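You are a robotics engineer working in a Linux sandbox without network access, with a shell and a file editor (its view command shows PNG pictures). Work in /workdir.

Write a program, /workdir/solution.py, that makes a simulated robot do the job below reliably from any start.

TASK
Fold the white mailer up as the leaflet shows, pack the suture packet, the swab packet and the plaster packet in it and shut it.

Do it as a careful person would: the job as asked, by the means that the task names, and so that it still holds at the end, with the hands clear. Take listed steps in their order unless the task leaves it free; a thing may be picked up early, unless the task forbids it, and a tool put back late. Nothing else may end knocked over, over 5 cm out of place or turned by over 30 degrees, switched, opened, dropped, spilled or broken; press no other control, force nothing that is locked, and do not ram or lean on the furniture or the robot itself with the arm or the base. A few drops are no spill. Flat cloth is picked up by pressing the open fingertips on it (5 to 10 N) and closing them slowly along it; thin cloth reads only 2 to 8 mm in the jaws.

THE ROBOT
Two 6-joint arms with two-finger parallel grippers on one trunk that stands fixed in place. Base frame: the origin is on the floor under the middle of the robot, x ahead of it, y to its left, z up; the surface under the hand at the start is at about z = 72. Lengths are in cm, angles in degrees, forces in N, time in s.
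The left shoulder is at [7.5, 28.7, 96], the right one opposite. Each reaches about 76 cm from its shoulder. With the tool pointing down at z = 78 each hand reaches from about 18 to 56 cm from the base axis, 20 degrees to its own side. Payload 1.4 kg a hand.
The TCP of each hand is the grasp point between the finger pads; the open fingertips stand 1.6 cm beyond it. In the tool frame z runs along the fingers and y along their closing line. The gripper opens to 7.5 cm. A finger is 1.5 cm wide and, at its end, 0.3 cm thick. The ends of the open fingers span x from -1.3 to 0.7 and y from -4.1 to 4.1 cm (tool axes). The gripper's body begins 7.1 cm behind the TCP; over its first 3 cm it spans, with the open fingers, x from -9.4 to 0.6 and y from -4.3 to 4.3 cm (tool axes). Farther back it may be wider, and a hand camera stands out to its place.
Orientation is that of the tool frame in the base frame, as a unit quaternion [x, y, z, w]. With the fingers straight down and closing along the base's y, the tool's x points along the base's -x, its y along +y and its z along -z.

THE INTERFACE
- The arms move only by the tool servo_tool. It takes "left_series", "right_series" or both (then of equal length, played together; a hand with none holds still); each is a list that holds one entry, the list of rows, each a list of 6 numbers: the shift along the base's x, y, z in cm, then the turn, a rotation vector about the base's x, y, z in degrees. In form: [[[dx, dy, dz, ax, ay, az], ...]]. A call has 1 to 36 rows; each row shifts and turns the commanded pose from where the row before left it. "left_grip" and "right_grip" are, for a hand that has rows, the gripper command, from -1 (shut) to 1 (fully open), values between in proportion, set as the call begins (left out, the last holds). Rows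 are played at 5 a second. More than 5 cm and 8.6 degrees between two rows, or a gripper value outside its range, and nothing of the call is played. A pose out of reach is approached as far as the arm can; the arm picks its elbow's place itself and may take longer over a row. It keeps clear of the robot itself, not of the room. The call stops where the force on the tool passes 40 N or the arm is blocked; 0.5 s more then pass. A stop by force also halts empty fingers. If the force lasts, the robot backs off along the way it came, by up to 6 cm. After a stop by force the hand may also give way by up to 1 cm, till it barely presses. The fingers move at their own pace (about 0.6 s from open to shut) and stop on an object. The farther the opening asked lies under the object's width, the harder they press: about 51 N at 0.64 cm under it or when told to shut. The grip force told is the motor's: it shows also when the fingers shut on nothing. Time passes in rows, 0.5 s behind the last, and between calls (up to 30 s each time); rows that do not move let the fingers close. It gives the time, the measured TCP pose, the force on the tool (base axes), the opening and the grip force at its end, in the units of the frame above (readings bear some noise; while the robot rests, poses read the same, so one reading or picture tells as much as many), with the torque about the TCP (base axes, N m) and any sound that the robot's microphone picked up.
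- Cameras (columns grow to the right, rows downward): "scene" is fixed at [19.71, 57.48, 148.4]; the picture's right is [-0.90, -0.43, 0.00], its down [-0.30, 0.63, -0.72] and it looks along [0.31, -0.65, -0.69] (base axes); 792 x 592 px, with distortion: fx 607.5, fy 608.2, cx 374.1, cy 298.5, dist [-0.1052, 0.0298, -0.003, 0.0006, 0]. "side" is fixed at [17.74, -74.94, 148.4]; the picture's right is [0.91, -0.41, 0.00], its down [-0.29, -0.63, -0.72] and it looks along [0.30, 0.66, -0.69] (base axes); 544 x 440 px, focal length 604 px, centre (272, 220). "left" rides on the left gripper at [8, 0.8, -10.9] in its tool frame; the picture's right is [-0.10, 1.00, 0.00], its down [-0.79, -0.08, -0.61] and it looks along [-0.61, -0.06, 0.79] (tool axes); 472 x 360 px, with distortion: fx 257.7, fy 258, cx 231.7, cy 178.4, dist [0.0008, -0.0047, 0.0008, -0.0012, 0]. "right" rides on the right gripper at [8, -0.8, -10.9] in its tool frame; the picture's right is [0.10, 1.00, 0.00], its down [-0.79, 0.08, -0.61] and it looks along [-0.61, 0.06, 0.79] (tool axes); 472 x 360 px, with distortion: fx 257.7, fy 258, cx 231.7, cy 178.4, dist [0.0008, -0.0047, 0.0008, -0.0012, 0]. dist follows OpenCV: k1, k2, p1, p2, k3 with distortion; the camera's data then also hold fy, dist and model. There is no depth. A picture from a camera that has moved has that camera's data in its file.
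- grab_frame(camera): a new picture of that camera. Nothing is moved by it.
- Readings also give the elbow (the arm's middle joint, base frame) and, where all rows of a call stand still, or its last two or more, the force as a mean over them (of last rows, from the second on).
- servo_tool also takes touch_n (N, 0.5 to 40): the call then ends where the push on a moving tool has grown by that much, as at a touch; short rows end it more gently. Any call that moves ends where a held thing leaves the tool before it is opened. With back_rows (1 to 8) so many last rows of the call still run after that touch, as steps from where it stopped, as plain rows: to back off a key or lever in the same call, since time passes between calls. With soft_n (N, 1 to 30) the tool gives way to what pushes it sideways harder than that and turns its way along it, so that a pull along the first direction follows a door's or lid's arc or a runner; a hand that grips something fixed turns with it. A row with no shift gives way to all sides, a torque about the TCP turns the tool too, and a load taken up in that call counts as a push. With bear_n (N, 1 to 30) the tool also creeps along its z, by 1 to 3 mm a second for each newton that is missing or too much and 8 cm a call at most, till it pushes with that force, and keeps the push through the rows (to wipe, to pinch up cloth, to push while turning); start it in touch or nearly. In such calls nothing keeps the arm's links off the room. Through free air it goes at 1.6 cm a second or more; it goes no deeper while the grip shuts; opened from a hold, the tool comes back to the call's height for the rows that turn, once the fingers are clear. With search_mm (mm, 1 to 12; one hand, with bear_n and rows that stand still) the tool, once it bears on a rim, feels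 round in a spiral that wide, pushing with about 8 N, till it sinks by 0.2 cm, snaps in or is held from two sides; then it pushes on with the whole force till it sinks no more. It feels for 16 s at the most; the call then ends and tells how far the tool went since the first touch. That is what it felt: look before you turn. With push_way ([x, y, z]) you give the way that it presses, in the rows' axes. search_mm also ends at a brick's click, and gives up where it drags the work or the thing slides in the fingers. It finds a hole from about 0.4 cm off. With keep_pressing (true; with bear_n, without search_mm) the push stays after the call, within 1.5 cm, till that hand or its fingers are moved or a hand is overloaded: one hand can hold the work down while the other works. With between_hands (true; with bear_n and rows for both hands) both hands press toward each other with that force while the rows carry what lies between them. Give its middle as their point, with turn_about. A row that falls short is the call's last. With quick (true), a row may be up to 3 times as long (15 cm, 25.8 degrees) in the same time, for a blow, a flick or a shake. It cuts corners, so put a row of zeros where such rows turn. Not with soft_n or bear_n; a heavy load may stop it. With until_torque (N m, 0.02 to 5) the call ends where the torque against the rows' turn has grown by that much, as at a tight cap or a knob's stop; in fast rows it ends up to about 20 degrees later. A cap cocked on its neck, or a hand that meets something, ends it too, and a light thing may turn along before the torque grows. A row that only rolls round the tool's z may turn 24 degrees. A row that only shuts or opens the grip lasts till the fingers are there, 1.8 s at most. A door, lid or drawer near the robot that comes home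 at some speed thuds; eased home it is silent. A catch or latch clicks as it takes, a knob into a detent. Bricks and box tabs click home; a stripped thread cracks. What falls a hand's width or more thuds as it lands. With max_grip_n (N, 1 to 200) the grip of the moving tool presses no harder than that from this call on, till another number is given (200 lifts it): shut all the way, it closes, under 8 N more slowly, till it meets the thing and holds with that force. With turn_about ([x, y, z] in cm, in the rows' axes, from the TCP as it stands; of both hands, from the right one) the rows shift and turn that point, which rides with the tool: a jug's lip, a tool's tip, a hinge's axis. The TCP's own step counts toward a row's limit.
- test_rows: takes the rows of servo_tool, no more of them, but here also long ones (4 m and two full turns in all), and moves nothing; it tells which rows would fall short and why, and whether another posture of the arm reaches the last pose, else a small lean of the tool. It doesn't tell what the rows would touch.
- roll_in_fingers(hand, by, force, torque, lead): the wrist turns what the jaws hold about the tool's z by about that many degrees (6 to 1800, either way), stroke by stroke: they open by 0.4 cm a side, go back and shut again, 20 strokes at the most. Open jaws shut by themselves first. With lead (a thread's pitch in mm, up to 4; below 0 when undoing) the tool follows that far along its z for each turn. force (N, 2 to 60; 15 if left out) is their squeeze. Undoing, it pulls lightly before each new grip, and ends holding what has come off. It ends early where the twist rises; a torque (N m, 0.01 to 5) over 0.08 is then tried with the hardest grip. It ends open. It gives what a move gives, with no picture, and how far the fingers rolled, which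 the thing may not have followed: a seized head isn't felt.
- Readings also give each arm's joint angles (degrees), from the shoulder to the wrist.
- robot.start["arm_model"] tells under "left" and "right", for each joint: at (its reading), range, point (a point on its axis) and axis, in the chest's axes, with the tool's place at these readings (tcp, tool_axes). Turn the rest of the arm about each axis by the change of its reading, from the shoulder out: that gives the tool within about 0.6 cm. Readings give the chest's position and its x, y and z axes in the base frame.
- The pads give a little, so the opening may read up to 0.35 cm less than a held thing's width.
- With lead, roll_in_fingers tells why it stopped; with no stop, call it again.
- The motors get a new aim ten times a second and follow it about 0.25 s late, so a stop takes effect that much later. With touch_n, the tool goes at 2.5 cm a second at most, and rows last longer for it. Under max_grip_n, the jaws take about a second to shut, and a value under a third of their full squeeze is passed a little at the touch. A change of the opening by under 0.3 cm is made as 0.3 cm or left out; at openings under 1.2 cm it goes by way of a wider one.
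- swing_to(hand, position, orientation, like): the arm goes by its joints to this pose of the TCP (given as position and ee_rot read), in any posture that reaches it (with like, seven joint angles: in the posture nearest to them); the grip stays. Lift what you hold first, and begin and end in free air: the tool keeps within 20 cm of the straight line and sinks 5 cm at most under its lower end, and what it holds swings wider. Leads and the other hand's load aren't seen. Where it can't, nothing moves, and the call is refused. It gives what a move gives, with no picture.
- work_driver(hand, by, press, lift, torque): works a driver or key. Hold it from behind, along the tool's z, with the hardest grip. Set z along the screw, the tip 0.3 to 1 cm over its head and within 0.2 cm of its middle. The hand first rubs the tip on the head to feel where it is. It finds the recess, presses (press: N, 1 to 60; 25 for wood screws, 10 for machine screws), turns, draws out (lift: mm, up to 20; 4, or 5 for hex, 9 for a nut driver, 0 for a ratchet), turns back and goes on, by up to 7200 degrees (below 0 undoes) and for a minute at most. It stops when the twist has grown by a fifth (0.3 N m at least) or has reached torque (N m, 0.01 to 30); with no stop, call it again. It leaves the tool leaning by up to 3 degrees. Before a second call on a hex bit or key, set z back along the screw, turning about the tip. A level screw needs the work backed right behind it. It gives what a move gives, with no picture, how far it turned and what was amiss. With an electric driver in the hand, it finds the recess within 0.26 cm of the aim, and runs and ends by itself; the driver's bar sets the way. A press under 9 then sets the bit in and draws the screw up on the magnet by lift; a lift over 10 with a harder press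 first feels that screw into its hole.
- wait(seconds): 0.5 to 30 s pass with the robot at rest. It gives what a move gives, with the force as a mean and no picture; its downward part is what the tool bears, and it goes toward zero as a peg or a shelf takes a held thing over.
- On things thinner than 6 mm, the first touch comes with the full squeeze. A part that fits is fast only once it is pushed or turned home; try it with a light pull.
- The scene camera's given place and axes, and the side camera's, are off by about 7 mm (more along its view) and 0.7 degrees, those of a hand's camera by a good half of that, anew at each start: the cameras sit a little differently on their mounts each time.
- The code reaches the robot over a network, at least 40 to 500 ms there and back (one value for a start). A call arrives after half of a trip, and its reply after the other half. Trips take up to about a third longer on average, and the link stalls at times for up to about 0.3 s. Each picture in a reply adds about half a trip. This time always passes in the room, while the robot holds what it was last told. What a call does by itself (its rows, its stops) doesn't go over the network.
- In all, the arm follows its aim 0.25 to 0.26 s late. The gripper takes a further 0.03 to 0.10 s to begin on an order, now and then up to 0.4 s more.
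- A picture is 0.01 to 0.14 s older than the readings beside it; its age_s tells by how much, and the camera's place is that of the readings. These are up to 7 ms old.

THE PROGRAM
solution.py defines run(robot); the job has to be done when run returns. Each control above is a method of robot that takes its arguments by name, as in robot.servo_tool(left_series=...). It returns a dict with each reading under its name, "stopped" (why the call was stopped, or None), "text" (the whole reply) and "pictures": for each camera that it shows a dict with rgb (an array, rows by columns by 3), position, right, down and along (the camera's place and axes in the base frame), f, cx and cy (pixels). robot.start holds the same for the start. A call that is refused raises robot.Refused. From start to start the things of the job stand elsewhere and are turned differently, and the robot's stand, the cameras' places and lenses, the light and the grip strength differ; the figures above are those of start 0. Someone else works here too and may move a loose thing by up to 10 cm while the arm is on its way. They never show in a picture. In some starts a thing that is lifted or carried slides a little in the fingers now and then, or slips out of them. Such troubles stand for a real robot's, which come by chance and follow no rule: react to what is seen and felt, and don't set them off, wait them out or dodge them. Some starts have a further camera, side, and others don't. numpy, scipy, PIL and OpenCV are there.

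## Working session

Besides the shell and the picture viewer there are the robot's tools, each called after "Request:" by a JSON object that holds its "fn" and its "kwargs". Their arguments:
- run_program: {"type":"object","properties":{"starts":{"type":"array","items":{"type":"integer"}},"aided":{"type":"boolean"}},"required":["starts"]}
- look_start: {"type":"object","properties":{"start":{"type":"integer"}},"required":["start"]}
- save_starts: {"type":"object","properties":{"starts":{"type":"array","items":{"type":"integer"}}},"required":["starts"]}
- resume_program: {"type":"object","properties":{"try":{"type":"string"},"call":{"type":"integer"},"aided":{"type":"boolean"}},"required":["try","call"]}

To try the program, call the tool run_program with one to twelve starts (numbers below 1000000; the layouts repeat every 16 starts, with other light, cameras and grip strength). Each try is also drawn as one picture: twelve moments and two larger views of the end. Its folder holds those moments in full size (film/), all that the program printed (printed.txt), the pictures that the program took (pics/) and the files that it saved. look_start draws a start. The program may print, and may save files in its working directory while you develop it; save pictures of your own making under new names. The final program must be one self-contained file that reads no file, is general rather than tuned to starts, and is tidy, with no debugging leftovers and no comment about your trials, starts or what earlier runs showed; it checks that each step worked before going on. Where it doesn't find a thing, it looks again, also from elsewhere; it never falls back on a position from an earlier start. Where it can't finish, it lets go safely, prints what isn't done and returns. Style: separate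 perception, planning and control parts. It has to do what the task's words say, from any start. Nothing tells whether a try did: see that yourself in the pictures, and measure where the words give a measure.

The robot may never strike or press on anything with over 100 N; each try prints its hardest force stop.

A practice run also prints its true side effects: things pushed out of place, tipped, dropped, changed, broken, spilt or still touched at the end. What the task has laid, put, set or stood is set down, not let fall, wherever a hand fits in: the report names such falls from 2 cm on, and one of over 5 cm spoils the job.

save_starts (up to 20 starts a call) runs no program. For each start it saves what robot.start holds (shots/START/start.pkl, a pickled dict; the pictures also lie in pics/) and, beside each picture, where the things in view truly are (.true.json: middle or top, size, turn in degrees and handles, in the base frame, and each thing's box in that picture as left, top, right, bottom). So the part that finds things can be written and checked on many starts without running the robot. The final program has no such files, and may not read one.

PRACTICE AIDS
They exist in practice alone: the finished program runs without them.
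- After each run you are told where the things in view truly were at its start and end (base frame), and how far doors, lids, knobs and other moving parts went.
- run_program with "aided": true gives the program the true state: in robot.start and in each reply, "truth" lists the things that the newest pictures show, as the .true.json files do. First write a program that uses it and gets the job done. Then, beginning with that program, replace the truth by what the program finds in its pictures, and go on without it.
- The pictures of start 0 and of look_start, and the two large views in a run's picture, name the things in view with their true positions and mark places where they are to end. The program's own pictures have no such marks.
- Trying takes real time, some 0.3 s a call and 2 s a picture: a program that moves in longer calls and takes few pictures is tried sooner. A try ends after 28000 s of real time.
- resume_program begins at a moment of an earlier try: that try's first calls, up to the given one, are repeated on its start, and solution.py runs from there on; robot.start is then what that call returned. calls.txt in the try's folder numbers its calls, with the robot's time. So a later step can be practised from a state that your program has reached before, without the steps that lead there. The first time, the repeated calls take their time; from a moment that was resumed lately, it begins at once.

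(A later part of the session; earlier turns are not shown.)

```bash
cd /workdir; cat src/00_head.py src/10_model.py src/20_arm.py
```

```text
"""Folds the white mailer up, packs the three packets in it and shuts it.

Lengths are in cm, angles in degrees, forces in N. The mailer's own frame has its origin on the
table under the middle of its floor, u toward the lid, v to the left of that and z up.
"""
import re
from contextlib import contextmanager, suppress
from dataclasses import dataclass, field, replace
from functools import partial
from itertools import product, takewhile

import cv2
import numpy as np
from scipy.ndimage import map_coordinates
from scipy.optimize import least_squares
from scipy.spatial.transform import Rotation

TABLE_Z = 72.0
SIDES = LEFT, RIGHT = 1, -1
SIDE_NAME = {LEFT: "left", RIGHT: "right"}


class Trouble(Exception):
    """A step did not go as planned."""


class GiveUp(Exception):
    """A step has failed too often."""


# ======================================================================================
# Geometry
# ======================================================================================

def unit(vector):
    vector = np.asarray(vector, float)
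    return vector / np.linalg.norm(vector, axis=-1, keepdims=True)


def cross_matrix(a):
    return np.array([[0, -a[2], a[1]], [a[2], 0, -a[0]], [-a[1], a[0], 0]])


def rotation(rotvec):
    """Matrix of a rotation vector in degrees."""
    return cv2.Rodrigues(np.radians(np.asarray(rotvec, float)))[0]


def rotvec_of(matrix):
    return np.degrees(Rotation.from_matrix(matrix).as_rotvec())


def about_z(angle):
    return rotation([0, 0, angle])


def cosd(angle):
    return np.cos(np.radians(angle))


def sind(angle):
    return np.sin(np.radians(angle))


def wrapped(angle, period=360):
    return (angle + period / 2) % period - period / 2


def steps(first, last, most):
    """Evenly spaced values from first to last, no more than `most` apart."""
    return np.linspace(first, last, int(np.ceil(abs(last - first) / most)) + 1)


# ======================================================================================
# The mailer: panels joined by creases
# ======================================================================================

CARD = 0.3
HALF_DEPTH, HALF_WIDTH, HEIGHT = 5.4, 9.32, 6.32
LID_DEPTH = 10.48


@dataclass
class Panel:
    parent: str
    crease: tuple       # a point (u, v) of the crease that joins it to its parent, on the flat blank
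    axis: tuple         # direction (u, v) about which it folds up
    outline: list       # convex outline on the flat blank


def rectangle(u0, u1, v0, v1):
    return [(u0, v0), (u1, v0), (u1, v1), (u0, v1)]


def part(side, name):
    return f"{SIDE_NAME[side]} {name}"


def make_panels():
    tuck = [(22.2, 7.9), (25.9, 7.85), (26.9, 7.55), (27.6, 6.85), (27.9, 5.85)]
    ear = [(5.85, 9.0), (5.85, 13.7), (6.2, 14.1), (9.95, 14.1), (11.35, 11.7), (11.4, 9.0)]
    wing = [(11.9, 8.25), (12.6, 10.3), (14.2, 12.3), (16.4, 13.75), (19.6, 13.75), (21.45, 8.25)]
    panels = {
        "floor": Panel("", (0, 0), (0, 0), rectangle(-5.4, 5.4, -9.32, 9.32)),
        "front wall": Panel("floor", (-5.4, 0), (0, 1), rectangle(-11.7, -5.4, -9.1, 9.1)),
        "back wall": Panel("floor", (5.4, 0), (0, -1), rectangle(5.4, 11.72, -9.1, 9.1)),
        "lid": Panel("back wall", (11.72, 0), (0, -1), rectangle(11.72, 22.2, -8.35, 8.35)),
        "tuck flap": Panel("lid", (22.2, 0), (0, -1), [(u, -v) for u, v in tuck] + tuck[::-1]),
    }
    for side in (LEFT, RIGHT):
        for name, parent, crease, outline in (
                ("front ear", "front wall", 9.0, [(-u, v) for u, v in ear]),
                ("back ear", "back wall", 9.0, ear),
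                ("outer wall", "floor", 9.32, rectangle(-5.52, 5.52, 9.32, 15.64)),
                ("wall top", part(side, "outer wall"), 15.64, rectangle(-5.15, 5.15, 15.64, 16.3)),
                ("inner wall", part(side, "wall top"), 16.3,
                 [(-5.15, 16.3), (5.15, 16.3), (4.85, 22.5), (-4.85, 22.5)]),
                ("lid wing", "lid", 8.25, wing)):
            panels[part(side, name)] = Panel(parent, (0, side * crease), (side, 0),
                                             [(u, side * v) for u, v in outline])
    for panel in panels.values():
        outline = np.array(panel.outline, float)
        turns_left = cv2.contourArea(np.float32(outline), oriented=True) > 0
        panel.outline = outline if turns_left else outline[::-1]
    return panels


PANELS = make_panels()
CREASES = [name for name in PANELS if name != "floor"]


@dataclass
class Mailer:
    """Where the mailer lies and how far each crease is folded."""
    x: float
    y: float
    yaw: float
    folds: dict = field(default_factory=lambda: dict.fromkeys(CREASES, 0.0))

    @property
    def origin(self):
        return np.array([self.x, self.y, TABLE_Z])

    @property
    def pose(self):
        return np.array([self.x, self.y, self.yaw])

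    def moved_to(self, x, y, yaw):
        return replace(self, x=x, y=y, yaw=yaw)

    def bend(self, side):
        """How far a side's inner wall is turned against its outer wall."""
        return self.folds[part(side, "wall top")] + self.folds[part(side, "inner wall")]

    def is_locked(self, side):
        """A side wall that isn't locked springs back much farther than this."""
        return self.folds[part(side, "outer wall")] > 80 and self.bend(side) > 140

    def fixed_folds(self):
        """The folds that locked side walls hold square."""
        sides = [side for side in SIDES if self.is_locked(side)]
        names = [part(side, name) for side in sides for name in ("front ear", "back ear", "outer wall", "wall top", "inner wall")]
        return dict.fromkeys(names + ["front wall", "back wall"] * bool(sides), 90.0)

    def with_folds(self, folds):
        return replace(self, folds={**self.folds, **folds})

    def panel_frames(self):
        """For each panel, the turn and shift that take it from the flat blank to where it is."""
        frames = {"floor": (about_z(self.yaw), self.origin)}
        for name in CREASES:
            panel = PANELS[name]
            turn = rotation(np.array([*panel.axis, 0]) * self.folds[name])
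            pivot = np.array([*panel.crease, CARD / 2])
            parent_turn, parent_shift = frames[panel.parent]
            frames[name] = parent_turn @ turn, parent_turn @ (pivot - turn @ pivot) + parent_shift
        return frames

    def corners(self):
        """The corners of each panel, in the base frame."""
        return [np.c_[PANELS[name].outline, np.zeros(len(PANELS[name].outline))] @ turn.T + shift
                for name, (turn, shift) in self.panel_frames().items()]


PACKET_HEIGHT = 1.6


@dataclass
class Packet:
    name: str
    length: float
    width: float
    hue: float          # of its carton, in degrees
    x: float = 0.0
    y: float = 0.0
    yaw: float = 0.0    # of its length
    level: float = 0.0  # of its underside, above the table

    def corners(self, margin=0.0):
        half = self.length / 2 + margin, self.width / 2 + margin
        return np.array([(u, v, self.level + z) for z in (0, PACKET_HEIGHT) for u, v in rectangle(
            -half[0], half[0], -half[1], half[1])]) @ about_z(self.yaw).T + [self.x, self.y, TABLE_Z]


PACKETS = (Packet("suture packet", 9.5, 4.8, 54), Packet("swab packet", 7.0, 5.4, 215),
           Packet("plaster packet", 8.5, 4.2, 357))


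# ======================================================================================
# The arms: kinematics, and how the true pose differs from the one that is read
# ======================================================================================

JOINTS = [0, 1, 3, 4, 5, 6]                                     # of the seven that are listed
STIFFNESS = np.array([75, 80, 72, 13, 11, 9.0])                 # N m per rad
FRICTION_LAG = np.array([0.35, 1.16, 0.85, 0.77, 0.68, 0.7])    # reading behind the command
BACKLASH = np.array([0.17, 0.08, 0.03, 0.04, 0.11, 0.09])       # link behind the reading
SAG = np.array([0, 0.02, 0, 0.3, 1.3, 0.4])                     # reading off the command, deg per N m
FLEX = np.array([0, 0.04, -0.03, 0.5, 1.15, 0])                 # link off the reading, deg per N m
# Spread of what calibration finds: joint zeros, camera mount (shift, turn), arm foot (shift, turn).
CALIBRATION_SPREAD = np.repeat([0.8, 2.5, 0.3, 0.35, 1.2, 0.8], 3)
# Sections of a finger, from its end up: z, least and greatest x, and thickness, in the tool frame.
FINGER = ((1.6, -0.85, 0.25, 0.24), (0, -2.2, 0.3, 0.6), (-2.7, -4.5, 0.45, 1.5), (-5.2, -9.2, 0.6, 2.35),
          (-7.1, -9.4, 0.6, 2.35))
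HAND_CORNERS = np.array([(x, y, z) for x, y, z in ((9, 1.5, -10), (9.5, 1.5, -13), (-9.4, 6, -6), (0.6, 6, -6))
                         for y in (-y, y)])
BEAM_CORNER = 16, 87    # x and z of its upper front edge


def hand_shapes(opening):
    """Convex pieces of the fingers and the gripper's body, in the tool frame."""
    pieces = [[(x, way * (opening / 2 + y), z) for z, *xs, thickness in pair for x in xs for y in (0, thickness)]
              for way in (1, -1) for pair in zip(FINGER, FINGER[1:])]
    return np.array([*pieces, [(x, y, z) for x in (-9.4, 0.6) for y in (-4.3, 4.3) for z in (-7.1, -10)]])


class Arm:
    def __init__(self, start, side):
        model = start["arm_model"][SIDE_NAME[side]]
        chest, axes = np.array(start["chest position"]), np.array(start["chest axes"])
        self.home = np.array(model["at"])[JOINTS]
        self.limits = np.array(model["range"])[JOINTS].T
        self.points = np.array(model["point"])[JOINTS] @ axes + chest
        self.axes = unit(np.array(model["axis"])[JOINTS] @ axes)
        self.tcp = np.array(model["tcp"]) @ axes + chest
        self.tool = Rotation.from_matrix((np.array(model["tool_axes"]) @ axes).T).as_matrix()
        self.errors = np.zeros(len(CALIBRATION_SPREAD))

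    def chain(self, q):
        """TCP, tool axes, and a point and the direction of each joint's axis."""
        turn, shift, points, axes = np.eye(3), np.zeros(3), [], []
        for point, axis, angle in zip(self.points, self.axes, q - self.home):
            points.append(turn @ point + shift)
            axes.append(turn @ axis)
            turn = turn @ rotation(axis * angle)
            shift = points[-1] - turn @ point
        return turn @ self.tcp + shift, turn @ self.tool, np.array(points), np.array(axes)

    def pose(self, q):
        return self.chain(q)[:2]

    def solve(self, point, turn, q, at, limits):
        """Joint angles near q that bring the hand's point `at` to a pose; None if it is out of reach.

        Where a joint is at the end of its range, the hand may lean a little off the wanted turn.
        """
        low, high = limits + [[2], [-2]]
        for lever in (15, 1.5):
            for _ in range(25):
                tcp, tool, points, axes = self.chain(q)
                reached, twist = tcp + tool @ at, rotvec_of(turn @ tool.T)
                error = np.r_[point - reached, lever * np.radians(twist)]
                if np.linalg.norm(error) < 0.01:
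                    return q
                jacobian = np.vstack([np.cross(axes, reached - points).T, lever * axes.T])
                for _ in range(2):
                    step = np.degrees(jacobian.T @ np.linalg.solve(jacobian @ jacobian.T + 0.3 * np.eye(6), error))
                    jacobian[:, (q <= low) & (step < 0) | (q >= high) & (step > 0)] = 0
                q = np.clip(q + step * min(1, 25 / (np.abs(step).max() + 1e-9)), low, high)
                if np.abs(step).max() < 0.003:
                    break
        return q if np.linalg.norm(point - reached) < 0.2 and np.linalg.norm(twist) < 12 else None

    def torques(self, q, point, force):
        """What each joint bears when a force acts on the hand at a point."""
        _, _, points, axes = self.chain(q)
        return np.cross(axes, point - points) @ force / 100

    def weight_torques(self, q):
        tcp, tool, points, axes = self.chain(q)
        masses = ((1, 1.0, (points[1] + points[2]) / 2), (2, 1.1, (points[2] + points[3]) / 2),
                  (3, 0.5, 0.8 * points[3] + 0.2 * tcp), (5, 0.8, tcp + tool @ [-3, 0, -12]))
        return sum(np.cross(axes, middle - points)[:, 2] * (np.arange(6) <= link) * -0.0981 * mass
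                   for link, mass, middle in masses)

    def joint_errors(self, q, moving):
        return self.errors[:6] + FLEX * self.weight_torques(q) - BACKLASH * moving

    def true_pose(self, q, moving):
        """Where the TCP truly is at these readings; `moving` tells each joint's last direction."""
        tcp, tool = self.pose(q + self.joint_errors(q, moving))
        foot, tilt = self.points[0], rotation(self.errors[15:])
        return foot + self.errors[12:15] + tilt @ (tcp - foot), tilt @ tool

    def readings_for(self, point, turn, q, at):
        """Readings near q at which the hand's point `at` truly has this pose, backlash aside."""
        foot, tilt = self.points[0], rotation(self.errors[15:])
        errors = self.joint_errors(q, 0)
        found = self.solve(foot + tilt.T @ (point - foot - self.errors[12:15]), tilt.T @ turn, q + errors, at,
                           self.limits + errors)
        return None if found is None else found - errors

    def shortfall(self, goal):
        """By how much the hand has to lean off a waypoint to get there with some reach to spare; inf if it can't."""
        point = goal.point + 1.2 * unit(goal.point - self.points[1])
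        q = self.solve(point, goal.turn, self.home, goal.at, self.limits + [[4], [-4]])
        return np.inf if q is None or self.near_trunk(q) else np.linalg.norm(rotvec_of(goal.turn @ self.pose(q)[1].T))

    def reaches(self, *waypoints, slack=1):
        return all(self.shortfall(goal) < slack for goal in waypoints)

    def near_trunk(self, q):
        """How far the hand is too near to the beam that carries the arms."""
        tcp, tool = self.pose(q)
        x, _, z = (tcp + HAND_CORNERS @ tool.T).T
        return max(np.minimum(BEAM_CORNER[0] - x, BEAM_CORNER[1] - z).max() + 3, 0)

    def clear_of_trunk(self, q):
        tcp, tool = self.pose(q)
        found = self.solve(tcp + [self.near_trunk(q), 0, 0], tool, q, np.zeros(3), self.limits)
        return q if found is None else found

    def true_camera(self, view):
        """Place and axes (rows) of the hand's camera when it took this view."""
        tcp, tool = view.read_pose
        true_tcp, true_tool = self.true_pose(view.joints, view.moving)
        offset = tool.T @ (view.read_position - tcp) + self.errors[6:9]
        return true_tcp + true_tool @ offset, view.read_axes @ tool @ (true_tool @ rotation(self.errors[9:12])).T

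    def calibrate(self, sightings):
        """Fits the arm's errors to (view, found camera place, found axes, covariance) of several views."""
        for _ in range(4):
            normal, right = np.diag(CALIBRATION_SPREAD ** -2), -self.errors / CALIBRATION_SPREAD ** 2
            misfits = []
            for view, position, axes, covariance in sightings:
                expected, expected_axes = self.true_camera(view)
                misfit = np.r_[position - expected, rotvec_of(axes.T @ expected_axes)]
                _, tool, points, joint_axes = self.chain(view.joints)
                by_joints = np.vstack([np.radians(np.cross(joint_axes, expected - points).T), joint_axes.T])
                by_foot = np.eye(6)
                by_foot[:3, 3:] = -np.radians(cross_matrix(expected - points[0]))
                jacobian = np.hstack([by_joints, np.kron(np.eye(2), tool), by_foot])
                weight = np.linalg.inv(covariance + 0.1 ** 2 * by_joints @ by_joints.T + 0.03 ** 2 * np.eye(6))
                misfits.append(np.sqrt(misfit @ weight @ misfit / 6))
                if self.errors.any():
                    weight = weight / (1 + (misfits[-1] / 3) ** 2)
                normal += jacobian.T @ weight @ jacobian
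                right += jacobian.T @ weight @ misfit
            self.errors = self.errors + np.linalg.solve(normal, right)
        return np.array(misfits)
```

```bash
cd /workdir; cat src/33_track.py src/35_table.py
```

```text
# ======================================================================================
# Perception: following the mailer as it is folded
# ======================================================================================

DIRECTIONS = 24
# How far each kind of crease may stand folded, and in what steps that is searched.
FOLD_RANGES = {"front wall": (120, 3), "back wall": (110, 2), "lid": (100, 2), "tuck flap": (130, 4), "ear": (110, 4),
               "outer wall": (100, 3), "inner wall": (185, 4), "lid wing": (130, 4)}
FLAPS = [name for name in CREASES if not name.endswith("top")]


class Evidence:
    """For each pixel and direction: how much more a view shows an edge there than round about."""

    def __init__(self, view, tolerance):
        slope = np.array(np.gradient(view.grey)[::-1])
        size, angle = np.hypot(*slope), np.arctan2(-slope[1], -slope[0])
        grid = np.float32(np.indices(size.shape)[::-1])
        ahead, behind = (cv2.remap(size, *(grid + way * slope / (size + 1e-6)), cv2.INTER_LINEAR) for way in (1, -1))
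        faint = max(2.5 * np.median(size[view.blocked == 0]), 3.5)
        ridges = (size >= ahead) * (size > behind) * size ** 3 / (size ** 3 + faint ** 3) * (view.blocked == 0)
        signed = [ridges * np.maximum(np.cos(angle - way), 0) ** 16 for way in np.arange(DIRECTIONS) * 2 * np.pi / DIRECTIONS]
        either = [one + other for one, other in zip(signed, signed[DIRECTIONS // 2:])]
        self.view, self.maps = view, []
        for image in np.float32(signed + either):
            near, around = (2.5 * tolerance * cv2.GaussianBlur(image, (0, 0), width) for width in (tolerance, 3 * tolerance))
            self.maps.append(np.minimum(near, 1) - 0.5 * np.minimum(around, 1) - 0.2)
        self.maps = np.array(self.maps) * (view.blocked == 0)

    def score(self, outline, pixels=None):
        """How well the edges of an outline are borne out, at its own pixels or at other sets of them."""
        pixels = outline.pixels if pixels is None else pixels
        way = np.int32(np.rint(np.arctan2(*outline.across.T[::-1]) * DIRECTIONS / 2 / np.pi))
        which = np.where(outline.lit, way % DIRECTIONS, DIRECTIONS + way % (DIRECTIONS // 2))
        shown = self.view.shows(pixels)
        columns, rows = np.moveaxis(np.int32(np.rint(pixels * shown[..., None])), -1, 0)
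        return (self.maps[which, rows, columns] * shown) @ outline.weights()


def merit(evidence, mailer):
    return sum(seen.score(Outline(seen.view, mailer, 2)) for seen in evidence)


def search_place(evidence, mailer, reach, step, unsure=()):
    """The mailer moved, within a reach (cm, degrees), to where its edges are borne out best. Near is favoured."""
    shifts = np.array([(x, y, 0) for x, y in product(steps(-reach[0], reach[0], step[0]), repeat=2)])
    sure, places = ~CARRIED[:, [name in unsure for name in CREASES]].any(1), []
    for turn in steps(-reach[1], reach[1], step[1]):
        total = -6 * np.log1p((shifts ** 2).sum(1) + (turn / 4) ** 2)
        for seen in evidence:
            outline = Outline(seen.view, mailer.moved_to(*mailer.pose + [0, 0, turn]), 2)
            outline.length *= np.where(sure[outline.panel], 1, 0.15)
            total += seen.score(outline, seen.view.project(outline.points + shifts[:, None]))
        places.append((total.max(), *mailer.pose + shifts[total.argmax()] + [0, 0, turn]))
    return mailer.moved_to(*max(places)[1:])


def whole_fold(mailer, flap):
    """A flap's fold. An inner wall shares its bend with the narrow top that it hangs on."""
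    return mailer.folds[flap] + (mailer.folds[PANELS[flap].parent] if flap.endswith("inner wall") else 0)


def refolded(mailer, folds):
    for flap, fold in folds.items():
        top = {PANELS[flap].parent: 0.55 * max(fold - 25, 0)} if flap.endswith("inner wall") else {}
        mailer = mailer.with_folds({**top, flap: fold - sum(top.values())})
    return mailer.with_folds(mailer.fixed_folds())


def search_folds(evidence, mailer, flaps, likely, pull, reach=200, coarse=1):
    """The mailer with these flaps at the folds that are borne out best. Those of the likely mailers are favoured."""
    def choices(flap):
        most, step = next(limits for kind, limits in FOLD_RANGES.items() if flap.endswith(kind))
        now = whole_fold(mailer, flap)
        return steps(max(now - reach, -3), min(now + reach, most), coarse * step)

    def worth(folds):
        off = np.linalg.norm(expected - folds, axis=1).min()
        return merit(evidence, refolded(mailer, dict(zip(flaps, folds)))) - pull * np.log1p((off / 8) ** 2)

    expected = np.array([[whole_fold(one, flap) for flap in flaps] for one in likely])
    return refolded(mailer, dict(zip(flaps, max([*expected, *product(*map(choices, flaps))], key=worth))))


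def search_flap(evidence, mailer, flap, likely, pull):
    """The same for one flap over its whole range. An outer wall is searched together with its inner wall."""
    if not flap.endswith("outer wall"):
        return search_folds(evidence, mailer, [flap], likely, pull)
    pair = [flap, flap.replace("outer", "inner")]
    mailer = search_folds(evidence, mailer, pair, likely, pull, coarse=2.5)
    for each in pair:
        mailer = search_folds(evidence, mailer, [each], likely, pull, reach=12)
    return mailer


def fit_mailer(evidence, mailer, before, stirred):
    """Searches and fits the place and folds of a mailer that is roughly known."""
    def refined(mailer, spans):
        folds = [0 if name in mailer.fixed_folds() else 8 if name in stirred else 3 if mailer.folds[name] > 5 else 1
                 for name in CREASES]
        return fit_edges([seen.view for seen in evidence], mailer, spans, (0.5, 1.5), folds, (0.06, 0.12))

    likely = [mailer, before]
    for flap in sorted(FLAPS, key=lambda flap: "outer" not in flap):
        if flap in stirred and ("outer" in flap or flap not in mailer.fixed_folds()):
            mailer = search_flap(evidence, mailer, flap, likely, 5)
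    fit = refined(mailer, (4, 3))
    mailer = fit.mailer
    for flap in FLAPS if len(evidence) > 1 else ():
        own, carried = np.array(list(PANELS)) == flap, CARRIED[:, CREASES.index(flap)]
        found = min((fit.support[panels].sum() + 3) / (fit.expected[panels].sum() + 1) for panels in (own, carried))
        if flap not in mailer.fixed_folds():
            if found < 0.55:
                mailer = search_flap(evidence, mailer, flap, [mailer], 10)
            elif found < 0.85 and mailer.folds[flap] > 5:
                mailer = search_folds(evidence, mailer, [flap], [mailer], 8, reach=15)
        elif found < 0.4 and "outer" in flap:
            mailer = search_flap(evidence, mailer, flap, [mailer], 10)
    return refined(mailer, (3, 2))


def track_mailer(views, before, stirred):
    """Finds the mailer anew; `stirred` holds the likely folds of the creases that were worked on."""
    guess = before.with_folds({**{name: 0.0 for name, fold in before.folds.items() if fold < 4}, **stirred})
    evidence, fits = [Evidence(view, 1.3) for view in views], []

    def beginnings():
        yield search_place(evidence, guess, (2.1, 6), (0.3, 1.5), stirred), stirred
        yield guess, stirred
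        if len(views) > 1:
            rough, loose = [Evidence(view, 3) for view in views], [name for name in FLAPS if guess.folds[name] > 5]
            far = [search_place(rough, mailer, (13, 36), (0.7, 3)) for mailer in [guess] + [before] * bool(stirred)]
            if guess.folds["back wall"] < 20:
                far += [guess.moved_to(*find_blank(view).mailer.pose) for view in views]
            yield search_place(evidence, max(far, key=partial(merit, rough)), (0.9, 3), (0.3, 1)), [*stirred, *loose]
            yield search_place(evidence, fits[0].mailer, (0.9, 3), (0.3, 1)), [*stirred, *loose]

    for mailer, unsure in beginnings():
        fits.append(fit_mailer(evidence, mailer, before, unsure))
        fits.sort(key=lambda fit: -merit(evidence, fit.mailer))
        if fits[0].share > 0.7:
            break
    return fits[0]
# ======================================================================================
# Perception: what lies on the table
# ======================================================================================

CELL = 0.5
MAP_X, MAP_Y = np.meshgrid(np.arange(0, 90, CELL), np.arange(-64, 64, CELL), indexing="ij")


def from_above(view, image):
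    """An image of this view laid out on the table's map, and the cells that it shows."""
    pixels = view.project(np.dstack([MAP_X, MAP_Y, np.full_like(MAP_X, TABLE_Z)])).astype(np.float32)
    laid_out = cv2.remap(cv2.GaussianBlur(image, (0, 0), 1.2), pixels, None, cv2.INTER_LINEAR, borderMode=cv2.BORDER_REPLICATE)
    return laid_out, view.shows(pixels) & (sampled(view.hidden, pixels, 0) == 0)


def cells_under(shapes, margin=0.0):
    """The cells of the map within a margin of these convex shapes."""
    cells = np.zeros(MAP_X.shape, np.uint8)
    for corners in shapes:
        hull = cv2.convexHull(np.int32(np.rint((corners[:, 1::-1] - [MAP_Y[0, 0], MAP_X[0, 0]]) / CELL)))
        cv2.fillConvexPoly(cells, hull, 1)
    return cv2.distanceTransform(1 - cells, cv2.DIST_L2, 3) * CELL <= margin


def find_blank(view):
    """The best fit of the flat blank anywhere on the table."""
    shade, seen = from_above(view, np.log(view.grey + 20))
    slope = np.array(np.gradient(cv2.GaussianBlur(shade, (0, 0), 1))) * seen
    slope = np.float32(slope / (np.linalg.norm(slope, axis=0) + 0.02))
    beyond = EDGE_POINT + 0.6 * EDGE_OUTWARD + [0, 0, TABLE_Z]
    outer = np.isinf(panel_hits(Mailer(0, 0, 0).panel_frames(), np.array([0, 0, 1e3]), beyond).min(0))
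    guesses = []
    for yaw in range(-180, 180, 3):
        cells = np.int32(np.rint(EDGE_POINT[outer] @ about_z(yaw).T / CELL)) + 60
        pattern = np.zeros((121, 121, 3), np.float32)
        np.add.at(pattern, (cells[:, 0], cells[:, 1]), -EDGE_OUTWARD[outer] @ about_z(yaw).T)
        score = sum(cv2.filter2D(slope[axis], -1, pattern[..., axis], borderType=cv2.BORDER_CONSTANT) for axis in (0, 1))
        guesses.append((score.max(), MAP_X.flat[score.argmax()], MAP_Y.flat[score.argmax()], yaw))
    return fit_edges([view], Mailer(*max(guesses)[1:]), (8, 5, 3, 3), place=(2, 4))


def bare_table(views, blank):
    """The cells that some view shows as plain grey table."""
    around = cells_under(blank.corners(), 9) & ~cells_under(blank.corners(), 3) & (MAP_X > 34)
    bare = np.zeros(MAP_X.shape, bool)
    for view in views:
        colour, seen = from_above(view, np.log(view.rgb.astype(np.float32) + 20))
        plain = seen & (np.hypot(*np.gradient(colour, axis=(0, 1))).max(2) < 0.035)
        if np.count_nonzero(plain & around) > 200:
            tone = colour - np.median(colour[plain & around], 0)
            plain &= (np.ptp(tone, axis=2) < 0.12) & (np.abs(tone.mean(2)) < 0.35)
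            bare |= cv2.morphologyEx(np.uint8(plain), cv2.MORPH_OPEN, np.ones((7, 7))) > 0
    return bare


def table_edge(view, blank):
    """How far ahead the table begins, if the view shows a long straight edge across the robot's front."""
    colour, seen = from_above(view, np.log(view.rgb.astype(np.float32) + 20))
    along_x, along_y = (np.abs(slope).max(2) for slope in np.gradient(colour, axis=(0, 1)))
    counted = seen & ~cells_under(blank.corners(), 2) & (np.abs(MAP_Y) < 45)
    marks = np.float32(counted & (along_x > 0.02) & (along_x > 2 * along_y))
    edge = 0.0
    for slant in np.arange(-0.05, 0.051, 0.01):
        cells = np.dstack([(MAP_Y - MAP_Y[0, 0]), MAP_X + slant * MAP_Y]) / CELL
        found, looked = (sampled(np.float32(image), cells).sum(1) for image in (marks, counted))
        edge = max([edge, *MAP_X[(found > 0.6 * looked) & (found * CELL > 18) & (MAP_X[:, 0] < 40), 0]])
    return edge


def packet_colour(view, packet):
    hue, saturation, value = np.moveaxis(cv2.cvtColor(np.float32(view.rgb / 255), cv2.COLOR_RGB2HSV), 2, 0)
    least = np.interp(value, (0.85, 0.97), (0.33, 0.14))     # strong light washes colours out
    return np.uint8((np.abs(wrapped(hue - packet.hue)) < 20) & (saturation > least) & (saturation * value > 0.09))


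def shows_inside(view, mailer, packet):
    """Whether a view from above shows the packet's colour within the box's walls."""
    pixels = np.argwhere(cv2.morphologyEx(packet_colour(view, packet), cv2.MORPH_OPEN, np.ones((3, 3))))[:, ::-1]
    if len(pixels) == 0:
        return False
    spots = (view.onto_level(pixels, TABLE_Z + packet.level + PACKET_HEIGHT) - mailer.origin) @ about_z(mailer.yaw)
    return np.count_nonzero((np.abs(spots[:, :2]) < [HALF_DEPTH, HALF_WIDTH]).all(1)) > 200


def match_packet(view, packet, middle, cell=0.2):
    """The best place for the packet near a point, and its misfit: 0 for a white label in a coloured border on grey."""
    ticks = np.arange(-55, 56) * cell
    spots = np.dstack([*np.meshgrid(ticks, ticks), np.zeros((len(ticks),) * 2)]) + middle
    pixels = view.project(spots).astype(np.float32)
    seen = view.shows(pixels) & (sampled(view.hidden, pixels, 0) == 0)
    tone = np.log(cv2.remap(view.rgb, pixels, None, cv2.INTER_LINEAR) + 20.0)
    tone -= np.median(tone[seen], 0) if seen.any() else 0
    coloured = np.clip(tone @ unit(cosd(packet.hue - np.array([0, 120, 240]))) / 0.1 - 0.5, 0, 1)
    marks = np.float32(np.where(seen, np.maximum(coloured, np.clip(tone.mean(2) / 0.2 - 0.5, 0, 0.8)), 0.4))

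    def cells(corners):
        flat = view.onto_level(view.project(corners), middle[2]) - middle
        shape = np.zeros(marks.shape, np.uint8)
        return cv2.fillConvexPoly(shape, cv2.convexHull(np.int32(16 * (flat[:, :2] - ticks[0]) / cell)), 1, shift=4)

    def best_shift(yaw):
        placed = replace(packet, x=middle[0], y=middle[1], yaw=yaw)
        inside = cells(placed.corners(-0.1))
        around = cv2.dilate(inside, np.ones((11, 11))) - inside
        scores = cv2.filter2D(marks, -1, np.float32(inside / inside.sum() - around / around.sum()))[30:-30, 30:-30]
        _, score, _, (column, row) = cv2.minMaxLoc(scores)
        return replace(placed, x=middle[0] + ticks[30 + column], y=middle[1] + ticks[30 + row]), 0.9 - score

    found, _ = min(map(best_shift, range(-90, 90, 6)), key=lambda match: match[1])
    found, misfit = min(map(best_shift, found.yaw + np.arange(-4, 5)), key=lambda match: match[1])
    whole, label = (cells(found.corners(margin)[4:]) > 0 for margin in (0, -1.7))
    return found, misfit + coloured[label].mean() + (coloured[whole].mean() < 0.15) + (1 - seen[whole].mean()) / 2


def find_packet(view, packet):
    """The packet where the view shows it best (None if it isn't seen), and its misfit."""
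    joined = cv2.morphologyEx(packet_colour(view, packet), cv2.MORPH_CLOSE, np.ones((5, 5)))
    matches = [(None, 0.72)]
    for contour in cv2.findContours(joined, cv2.RETR_EXTERNAL, cv2.CHAIN_APPROX_SIMPLE)[0]:
        hull = cv2.convexHull(contour)[:, 0]
        if cv2.contourArea(hull) > 80 and view.rays(hull)[:, 2].max() < -0.2:
            top = TABLE_Z + packet.level + PACKET_HEIGHT
            (x, y), size, _ = cv2.minAreaRect(np.float32(view.onto_level(hull, top)[:, :2]))
            if 15 < x < 80 and abs(y) < 62 and 3.5 < max(size) < packet.length + 5:
                matches.append(match_packet(view, packet, np.array([x, y, top])))
    return min(matches, key=lambda match: match[1])
```

```bash
cd /workdir; cat src/40_plan.py src/50_ctl.py
```

```text
# ======================================================================================
# Planning: waypoints in the mailer's frame
# ======================================================================================

OPEN = 7.5
DOWN = np.array([0, 0, -1.0])
TIP = np.array([-0.3, 0, 1.6])      # the end of the shut fingers in the tool frame
PADS = np.array([-0.5, 0, 0.8])     # where they hold a packet
MIDDLE = np.array([5, 0, CARD])     # of the flat blank
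SLOW, STEADY, FAST = 0.4, 1.0, 3.0  # cm a row


@dataclass
class Waypoint:
    side: int
    point: np.ndarray
    turn: np.ndarray
    push: np.ndarray    # the force that the hand is to exert there
    at: np.ndarray      # the point of the hand that is meant, in the tool frame
    pace: float


def raised(goal, height):
    return replace(goal, point=goal.point + [0, 0, height])


def backed(goal, distance):
    """The waypoint moved back along the fingers."""
    return replace(goal, point=goal.point - distance * goal.turn[:, 2])


def posture(camera, pitch=0.0, roll=0.0):
    """Tool axes of a hand that points down, with its camera toward the azimuth `camera`.

    It leans toward its camera by `pitch`, and toward the azimuth camera + 90 by `roll`.
    """
    return about_z(camera) @ rotation([-roll, 0, 0]) @ rotation([0, pitch, 0]) @ np.diag([1.0, -1, -1])


def lowest(turn):
    """The point of the shut fingers' end that meets a level surface first."""
    return TIP + [np.clip(-3 * turn[2, 0], -0.5, 0.5), 0, 0]


def fingertip(turn, which, opening):
    """The same for one open finger's pad: +1 is the one toward which a positive roll leans."""
    return lowest(turn) + [0, -which * opening / 2, 0]


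class Place:
    """Makes waypoints for one hand in the mailer's frame, mirrored so that v runs to the hand's side."""

    def __init__(self, mailer, side):
        self.mailer, self.side, self.origin = mailer, side, mailer.origin
        self.mirror = np.diag([1.0, side, 1.0])
        self.axes = about_z(mailer.yaw) @ self.mirror

    def __call__(self, point, turn, pace=STEADY, push=(0, 0, 0), at=TIP):
        return Waypoint(self.side, self.origin + self.axes @ point, self.axes @ turn @ self.mirror,
                        self.axes @ push, self.mirror @ at, pace)

    def local(self, point):
        return self.axes.T @ (point - self.origin)

    def behind(self, name, spot, gap, folds):
        """The point `gap` off a panel's outer face, at a spot of the flat blank, if it were folded so."""
        turn, shift = self.mailer.with_folds(folds).panel_frames()[name]
        return self.local(turn @ self.mirror @ [*spot, -gap] + shift)

    def sweep(self, name, keys, pace=STEADY):
        """Waypoints behind a panel as it folds, through keys (fold, u, v, gap, posture)."""
        way = []
        for (*first, first_turn), (*last, last_turn) in zip(keys, keys[1:]):
            for share in steps(0, 1, 8 / max(abs(last[0] - first[0]), 8))[bool(way):]:
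                fold, u, v, gap = first + share * (np.array(last) - first)
                turn = rotation(share * rotvec_of(last_turn @ first_turn.T)) @ first_turn
                point = self.behind(name, (u, v), gap, {name: fold})
                way.append(self(np.maximum(point, [-np.inf, -np.inf, 1.2]), turn, pace))
        return way


def parked(side):
    return Place(Mailer(0, 0, 0), side)((30, 33, 24), posture(170), FAST)


def standby(at):
    """Clear of the mailer however it is folded, with the hand's camera on it."""
    if at.mailer.folds[part(at.side, "outer wall")] > 70:
        return at((0, 23, 21), posture(100, 33), FAST)
    return at((-3, 21, 18), posture(100, 20), FAST)


def second_look(mailer, side):
    return Place(mailer, side)((-7, 22, 25), posture(120, 22), FAST)


def table_looks(side):
    """Poses from which a hand's camera sees its half of the table."""
    at = Place(Mailer(0, 0, 0), side)
    return [at((40, 39, 22), posture(185)), at((29, 22, 24), posture(200, -8)), parked(side)]


def facing_robot(mailer, most=0):
    """The mailer as if it were turned about its middle to within so many degrees of straight."""
    yaw = np.clip(wrapped(mailer.yaw), -most, most)
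    return mailer.moved_to(*(mailer.origin + (about_z(mailer.yaw) - about_z(yaw)) @ MIDDLE)[:2], yaw)


def calibration_looks(blank, side):
    """Poses over the blank that differ in all joints."""
    x, y, _ = facing_robot(blank).pose
    at = Place(Mailer(np.clip(x, 37, 43), np.clip(y, -10, 10), 0), side)
    return [at((0, 14, 10), posture(180, 10)), at((0, 12, 10), posture(180, 10, 35)),
            at((-6, 8, 10), posture(90, 25, -30)), at((-4, 8, 10), posture(150, 25, -25)),
            at((10, 13, 11), posture(180, 10, -50)), at((6, 10, 10), posture(90, 30, 35)), at((0, 16, 10), posture(90, 35))]


def route(mailer, goal):
    """The mailer's poses as it is slid to a goal (x, y, yaw): its middle goes straight, and a big turn comes last."""
    turn = wrapped(goal[2] - mailer.yaw)
    first, last = (np.r_[pose[:2], 0] + about_z(pose[2]) @ MIDDLE for pose in (mailer.pose, goal))
    early = np.clip(turn, -25, 25)
    keys = [(first + share * (last - first), share * early) for share in steps(0, 1, 0.1)]
    keys += [(last, turned) for turned in steps(early, turn, 8)[1:]]
    return [mailer.moved_to(*(middle - about_z(mailer.yaw + turned) @ MIDDLE)[:2], wrapped(mailer.yaw + turned))
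            for middle, turned in keys]


def needed_room(mailer, goal):
    """The cells that the mailer passes on its way to the work place, and those that the work there takes."""
    work = np.array([(x, side * y) for x, y in ((22, 29), (50, 29), (65, 19)) for side in SIDES])
    fingers = np.c_[rectangle(-15, -11, -9, 9), np.zeros(4)] @ about_z(mailer.yaw).T + mailer.origin
    return cells_under([work, fingers, *(panel for passing in route(mailer, goal) for panel in passing.corners())], 1.5)


@dataclass
class Pinch:
    """How a hand straddles a flap, one finger on the card inside its crease and one behind its edge, and rolls it up."""
    side: int
    crease: tuple           # a point (u, v) of it
    camera: float
    inner: int              # which finger stands on the card
    length: float           # of the flap
    tilt: float = 48
    pitch: tuple = (0, 0)   # at first and at last
    most_inset: float = 2.0
    bite: float = 19

    @property
    def inward(self):
        return self.inner * about_z(self.camera)[:, 1]

    def root(self, fold):
        """Where the inner finger stands."""
        inset = np.clip(OPEN - 0.45 - self.length * cosd(fold) - CARD * sind(fold), 0, self.most_inset)
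        return np.array([*self.crease, CARD]) + inset * self.inward

    def waypoint(self, mailer, root, share, opening=OPEN, force=0, pace=STEADY, dip=0):
        turn = posture(self.camera, np.interp(share, (0, 1), self.pitch), self.inner * (share * self.tilt - dip))
        return Place(mailer, self.side)(root, turn, pace, force * DOWN, fingertip(turn, self.inner, opening))


def front_wall_pinch(arms, mailer):
    """The pinch on the front wall that is in easiest reach where the mailer lies, or None."""
    def strain(pinch):
        root, shortfall = pinch.root(mailer.folds["front wall"]), arms[pinch.side].shortfall
        first = pinch.waypoint(mailer, root, 0, dip=4)
        return max(3, 1.5 * shortfall(first), shortfall(raised(first, 8)), shortfall(pinch.waypoint(mailer, root, 1, 2)))

    best = min((Pinch(side, (-HALF_DEPTH, v), camera, inner, HEIGHT, pitch=(0, pitch))
                for pitch, v, (camera, inner), side in product((20, 30, 5), (5.5, -5.5), ((90, -1), (270, 1)), SIDES)), key=strain)
    return best if strain(best) < 9 else None


def slide_by_front_wall(arms, mailer, goal):
    """The longest stretch of the route that a hand can go with the standing front wall in its fingers.

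    Gives the hand's waypoints and the mailer as it then lies.
    """
    poses, best = route(mailer, goal), []
    for inward, pitch, v, (camera, way), side in product((0, 20), (15, 0, 30), (4, -4), ((90, 1), (270, -1)), SIDES):
        point = Place(mailer, side).behind("front wall", (-9.6, v), -CARD / 2, {})
        turn = posture(camera, pitch, way * (90 - mailer.folds["front wall"] - inward))
        stretch = [Place(pose, side)(point, turn) for pose in poses]
        if arms[side].reaches(stretch[len(best)], stretch[0], slack=3):
            stretch = list(takewhile(lambda pose: arms[side].reaches(pose, raised(pose, 8), slack=4), stretch))
            best = max(best, stretch, key=len)
        if len(best) == len(poses):
            break
    if len(best) < 2:
        raise Trouble("no hand reaches the front wall")
    return best, poses[len(best) - 1]


def packet_grasp(arm, side, packet):
    """The waypoint at which a hand takes a packet across its width, and its pitch; None if it is out of reach."""
    yaws = wrapped(packet.yaw - 90 - 60 * side, 180) + 60 * side + np.array([0, 180 * side])
    for pitch, roll in ((13, 0), (25, 0), (0, 0), (13, 8), (13, -8), (25, 8), (25, -8), (-15, 0)):
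        for yaw in yaws:
            goal = Place(Mailer(packet.x, packet.y, yaw), side)((0, 0.5, packet.level + 1.2), posture(90, pitch, roll), at=PADS)
            if arm.reaches(goal, raised(goal, 5), backed(goal, 9)):
                return goal, pitch
    return None


def moved_along(goal, packet, moved):
    """The waypoint that lies to the moved packet as the given one does to the packet."""
    turn = about_z(wrapped(moved.yaw - packet.yaw, 180))
    return replace(goal, point=[moved.x, moved.y, 0] + turn @ (goal.point - [packet.x, packet.y, 0]), turn=turn @ goal.turn)


def laid_down(side, packet, pitch):
    """The waypoint of a hand that sets down a packet which lies lengthwise ahead."""
    return Place(Mailer(packet.x, packet.y, 90 * side), side)((0, 0.5, 1.3), posture(90, pitch), at=PADS)


def packet_spot(arm, side, packet, pitch, taken, bare):
    """The packet laid lengthwise ahead on the nearest spot that is free and in a hand's reach."""
    def share(cells, margin):
        return cv2.blur(np.float32(cells), [2 * int((size / 2 + margin) / CELL) + 1 for size in (packet.width, packet.length)])

    cost = (np.hypot(MAP_X - packet.x, MAP_Y - packet.y) + 6 * np.maximum(np.abs(MAP_Y) - 35, 0) + 0.5 * MAP_X
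            + 200 * (1 - share(bare, 3)) + 200 * share(taken, 1.5))
    reach = np.hypot(MAP_X - arm.points[0, 0], MAP_Y - arm.points[0, 1])
    cost[(share(taken | ~bare, 0.7) > 0) | (reach > 58) | (reach < 26) | (side * MAP_Y < 0)] = np.inf
    while np.isfinite(cost.min()):
        spot = replace(packet, x=MAP_X.flat[cost.argmin()], y=MAP_Y.flat[cost.argmin()], yaw=0.0)
        if arm.reaches(laid_down(side, spot, pitch), raised(laid_down(side, spot, pitch), 4), slack=3):
            return spot
        cost[np.hypot(MAP_X - spot.x, MAP_Y - spot.y) < 1.2] = np.inf
    raise Trouble(f"there is no free spot for the {packet.name}")


EDGES_DOWN = posture(270, -50)      # the fingers' slanting edges lie level
EDGE = np.array([-2.4, 0, -0.3])    # a point of these edges


def on_ears(at, walls, share=1.0):
    """Waypoint and opening of fingers that lie on a side's ears, a share of the way to these folds of the walls."""
    folds, ears = at.mailer.folds, [part(at.side, "front ear"), part(at.side, "back ear")]
    reach = np.interp(folds["front wall"] + folds["back wall"], (120, 150), (3.8, 3.1))
    then = {name: folds[name] + share * (fold - folds[name])
            for name, fold in zip(["front wall", "back wall", *ears], [*walls, 88, 88])}
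    front, back = (at.behind(ear, (way * (12.93 - 0.585 * reach), 9 + reach), -CARD / 2, then)
                   for ear, way in zip(ears, (-1, 1)))
    span = back - front
    turn = rotation([0, -np.degrees(np.arctan2(span[2], span[0])), 0]) @ EDGES_DOWN
    return at((front + back) / 2, turn, SLOW, at=EDGE), np.linalg.norm(span) - 1.2


def there_and_back(way):
    return way, [replace(goal, pace=max(goal.pace, 1.2)) for goal in way[-2::-1]]


# The ways of shut fingers that get behind a flap and push it so far over that it springs back to square.

def front_wall_way(at):
    upright, turn = posture(90, 25), posture(90, 25, 20)
    u = -HALF_DEPTH - HEIGHT * cosd(at.mailer.folds["front wall"]) - 1.7
    over = at.sweep("front wall", [(90, -10.3, 0, 0.3, turn), (120, -10.3, 0, 0.3, turn), (152, -10.6, 0, 0.1, upright)])
    return there_and_back([at((u, 14, 13), upright), at((u, 0, 10), upright, FAST), at((u, 0, 2.5), upright),
                           at((min(u + 3, -7.5), 0, 3), turn), *over, replace(over[-1], push=12 * DOWN)])


def back_wall_way(at):
    now, low, high = at.mailer.folds["back wall"], posture(180, 25, -50), posture(180, 10, -45)
    up = at.sweep("back wall", [(now, 23.3, 16, 2.5, low), (now, 23.3, 6.3, 2.5, low), (now + 10, 23.3, 6.3, 1.2, low),
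                                (max(now + 15, 90), 23.3, 6.3, 0.6, high)])
    over = at.sweep("back wall", [(95, 23.3, 6.3, 0.6, high), (122, 21, 6.3, 0.4, posture(140, 0, -30)),
                                  (128, 15, 4, 0.4, posture(100, 15, -15)), (132, 10.8, 2, 0.3, posture(90, 20, -10)),
                                  (152, 10.8, 2, 0.1, posture(90, 20))])
    away = at.sweep("back wall", [(75, 23.3, 6.3, 1, high), (75, 23.3, 17, 1, high)], 1.5)
    return [at((10, 21, 16), low), *up, *over, replace(over[-1], push=12 * DOWN)], [*over[::-1], *away]


def front_ear_way(at):
    name, first = part(at.side, "front ear"), posture(90, 40, 20)
    now = at.mailer.folds[name]
    way = at.sweep(name, [(now, -7.4, 13.2, 2, first), (now + 10, -7.4, 13.2, 0.4, first),
                          (max(now + 15, 90), -7.4, 12.9, 0.5, posture(90, 45, 5)),
                          (156, -7.4, 12.8, 0.2, posture(90, 35, -5))], 0.8)
    return there_and_back([raised(way[0], 9), *way])


def back_ear_way(at):
    name, first = part(at.side, "back ear"), posture(180, 10, -55)
    now = at.mailer.folds[name]
    start = at.sweep(name, [(now, 7.8, 17, 2, first), (now, 7.8, 12.3, 2, first), (now + 10, 7.8, 12.3, 0.6, first),
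                            (max(now + 15, 60), 7.8, 12.3, 0.6, posture(180, 20, -52))], 0.8)
    over = at.sweep(name, [(65, 7.8, 12.3, 0.6, posture(180, 20, -52)), (90, 7.8, 12.3, 0.5, posture(180, 28, -50)),
                           (125, 7.8, 12.3, 0.6, posture(180, 42, -40)), (154, 7.8, 12.3, 0.5, posture(180, 44, -25))], 0.8)
    return [at((2, 21, 12), first), *start, *over], [*there_and_back(over)[1], at((1, 18, 8), first, 2)]


def wing_way(at):
    name, first = part(at.side, "lid wing"), posture(180, 10, -55)
    now = at.mailer.folds[name]
    way = at.sweep(name, [(now, 16.6, 17, 2, first), (now, 16.6, 12.6, 2, first), (now + 10, 16.6, 12.6, 0.6, first),
                          (max(now + 15, 90), 16.6, 12.6, 0.5, posture(180, 28, -55)),
                          (145, 16.6, 12.6, 0.5, posture(180, 42, -48)), (178, 16.6, 12.4, 0.2, posture(180, 45, -45))], 0.8)
    there, back = there_and_back([at((2, 21, 14), first), *way])
    return [*there, replace(there[-1], push=at.axes @ [4, 0, 0])], back
# ======================================================================================
# Control
# ======================================================================================

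class Hand:
    """Turns waypoints into poses to command, feeding friction, sag and the wanted push forward."""

    def __init__(self, start, side):
        self.side, self.name = side, SIDE_NAME[side]
        self.arm = Arm(start, side)
        self.read(start)
        self.forget_plan()

    def read(self, reply):
        self.joints = np.array(reply[f"{self.name}_joint angles"])[JOINTS]
        self.read_pose = (np.array(reply[f"{self.name}_position"]),
                          Rotation.from_quat(reply[f"{self.name}_ee_rot"]).as_matrix())
        self.opening = reply[f"{self.name}_opening"]
        self.squeeze = reply[f"{self.name}_grasp_force"]
        self.force = np.array(reply[f"{self.name}_wrist_force"])

    def forget_plan(self):
        """Starts afresh from the readings."""
        self.planned, self.moving, self.push, self.load = self.joints, np.zeros(6), np.zeros(3), np.zeros(6)
        self.command = self.read_pose

    def pose(self):
        return self.arm.true_pose(self.joints - FLEX * self.load, self.moving)

    def point(self, at=TIP):
        tcp, turn = self.pose()
        return tcp + turn @ at

    def command_for(self, q, at=TIP, push=np.zeros(3)):
        self.moving = np.clip(self.moving + 4 * (q - self.planned) / FRICTION_LAG, -1, 1)
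        self.planned, self.push = q, push
        tcp, tool = self.arm.pose(q)
        self.load = self.arm.torques(q, tcp + tool @ at, push)
        aim = (q + (FRICTION_LAG + BACKLASH) * self.moving - SAG * self.arm.weight_torques(q)
               + (np.degrees(1 / STIFFNESS) + FLEX) * self.load)
        return self.arm.pose(np.clip(aim, self.arm.limits[0] + 0.5, self.arm.limits[1] - 0.5))

    def joints_for(self, point, turn, at, *seeds):
        for near in seeds or [self.planned]:
            q = self.arm.readings_for(point, turn, near, at)
            if q is not None:
                return q
        self.forget_plan()
        raise Trouble(f"the {self.name} hand can't reach {np.round(point)}")

    def commands_through(self, waypoints):
        commands = []
        for goal in waypoints:
            tcp, turn = self.arm.true_pose(self.planned, 0)
            point, push = tcp + turn @ goal.at, self.push
            twist = rotvec_of(goal.turn @ turn.T)
            count = int(max(np.linalg.norm(goal.point - point) / goal.pace,
                            np.linalg.norm(twist) / min(7.5, 4 * goal.pace),
                            np.linalg.norm(goal.push - push) / 6)) + 1
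            for share in np.arange(1, count + 1) / count:
                q = self.joints_for(point + share * (goal.point - point), rotation(twist * share) @ turn, goal.at)
                commands.append(self.command_for(q, goal.at, push + share * (goal.push - push)))
        return commands

    def commands_by_joints(self, goal):
        """The way to a waypoint along a straight line in the joints' angles."""
        first, last = self.planned, self.joints_for(goal.point, goal.turn, goal.at, self.planned, self.arm.home)
        count = int((np.abs(last - first) / [4, 4, 5, 6, 6, 8]).max()) + 1
        way = [self.arm.clear_of_trunk(first + share * (last - first)) for share in np.arange(1, count) / count]
        return [self.command_for(q) for q in [*way, last]]

    def step_to(self, command):
        step = np.r_[command[0] - self.command[0], rotvec_of(command[1] @ self.command[1].T)]
        self.command = command
        return step

    def trim(self, gain=0.6):
        """In free air: makes up for the distance between the planned pose and the one read."""
        wanted, wanted_turn = self.arm.pose(self.planned + BACKLASH * self.moving)
        position, turn = self.arm.pose(self.joints)
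        self.command = (self.command[0] + gain * (position - wanted),
                        rotation(gain * rotvec_of(turn @ wanted_turn.T)) @ self.command[1])


class Crew:
    """The two hands and the cameras."""

    def __init__(self, robot):
        self.robot = robot
        self.hands = {side: Hand(robot.start, side) for side in (LEFT, RIGHT)}
        self.fixed_cameras = [name for name in ("scene", "side") if name in robot.start["pictures"]]
        self.fixed_poses = {}       # of these cameras, as measured
        self.clicks = 0

    def take(self, reply):
        """Notes a reply. Tells the row in which a call ended because something slipped from the fingers."""
        for hand in self.hands.values():
            hand.read(reply)
        self.clicks += str(reply.get("heard")).count("click")
        stopped = reply["stopped"] or ""
        slipped = re.search(r"row (\d+).*left the tool", stopped)
        if not slipped and (stopped or any("out of reach" in key for key in reply)):
            for hand in self.hands.values():
                hand.forget_plan()
            raise Trouble(stopped or "a hand fell short of its pose")
        return int(slipped[1]) if slipped else None

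    def play(self, commands, openings=None, rest=1, **options):
        """Plays commands ({side: poses}) together, with the grippers set to `openings` ({side: cm})."""
        openings = openings or {}
        hands = [self.hands[side] for side in {*commands, *openings}]
        own = [commands.get(hand.side) or [hand.command] for hand in hands]
        queue = [[poses[min(index, len(poses) - 1)] for poses in own] for index in range(max(map(len, own)) + rest)]
        for side, opening in openings.items():
            options[f"{SIDE_NAME[side]}_grip"] = float(np.clip(2 * opening / OPEN - 1, -1, 1))
        while queue:
            rows, taken = [], []
            while queue and len(rows) < 30:
                step = np.array([hand.step_to(pose) for hand, pose in zip(hands, queue[0])])
                parts = int((np.linalg.norm(step.reshape(-1, 2, 3), axis=2) / [4.9, 8.5]).max()) + 1
                rows += [step / parts] * parts
                taken += [None] * (parts - 1) + [queue.pop(0)]
            series = {f"{hand.name}_series": [np.array(rows)[:, index].tolist()] for index, hand in enumerate(hands)}
            try:
                reply = self.robot.servo_tool(**series, **options)
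            except self.robot.Refused as refusal:
                raise Trouble(str(refusal)) from refusal
            slipped_in = self.take(reply)
            if slipped_in:
                queue[:0] = filter(None, taken[slipped_in - 1:])
                resting = {side: [hand.command] for side, hand in self.hands.items() if hand not in hands}
                for hand in self.hands.values():    # a stop takes both hands' commands back to where they are
                    hand.command = hand.read_pose
                if resting:
                    self.play(resting, rest=0)

    def follow(self, *waypoints, openings=None, **options):
        """Leads each hand through its own waypoints, both at once."""
        sides = {goal.side for goal in waypoints}
        self.play({side: self.hands[side].commands_through([goal for goal in waypoints if goal.side == side])
                   for side in sides}, openings, **options)

    def approach(self, *waypoints, **options):
        """Follows waypoints through free air and trims what is left over at the last."""
        self.follow(*waypoints, **options)
        for side in {goal.side for goal in waypoints}:
            self.hands[side].trim()

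    def swing(self, *waypoints, openings=None):
        """Takes each hand through its waypoints by the joints, in free air."""
        commands = {}
        for goal in waypoints:
            commands.setdefault(goal.side, []).extend(self.hands[goal.side].commands_by_joints(goal))
        self.play(commands, openings, rest=2)
        for side in commands:
            self.hands[side].trim(0.4)

    def grip(self, side, opening, force=200, rest=4):
        self.play({}, {side: opening}, rest=rest, max_grip_n=force)
        return self.hands[side].opening

    def wait(self, seconds):
        self.take(self.robot.wait(seconds=seconds))

    def look(self, camera):
        """A view from a fixed camera (by name) or from a hand's (by side)."""
        name = SIDE_NAME.get(camera, camera)
        view = View(self.robot.grab_frame(camera=name)["pictures"][name])
        if camera in self.hands:
            hand = self.hands[camera]
            view.read_pose, view.joints, view.moving = hand.read_pose, hand.joints, hand.moving
            view.hide(hand_shapes(hand.opening) @ hand.read_pose[1].T + hand.read_pose[0])
            view.position, view.axes = hand.arm.true_camera(view)
        elif camera in self.fixed_poses:
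            view.position, view.axes = self.fixed_poses[camera]
        return view
```

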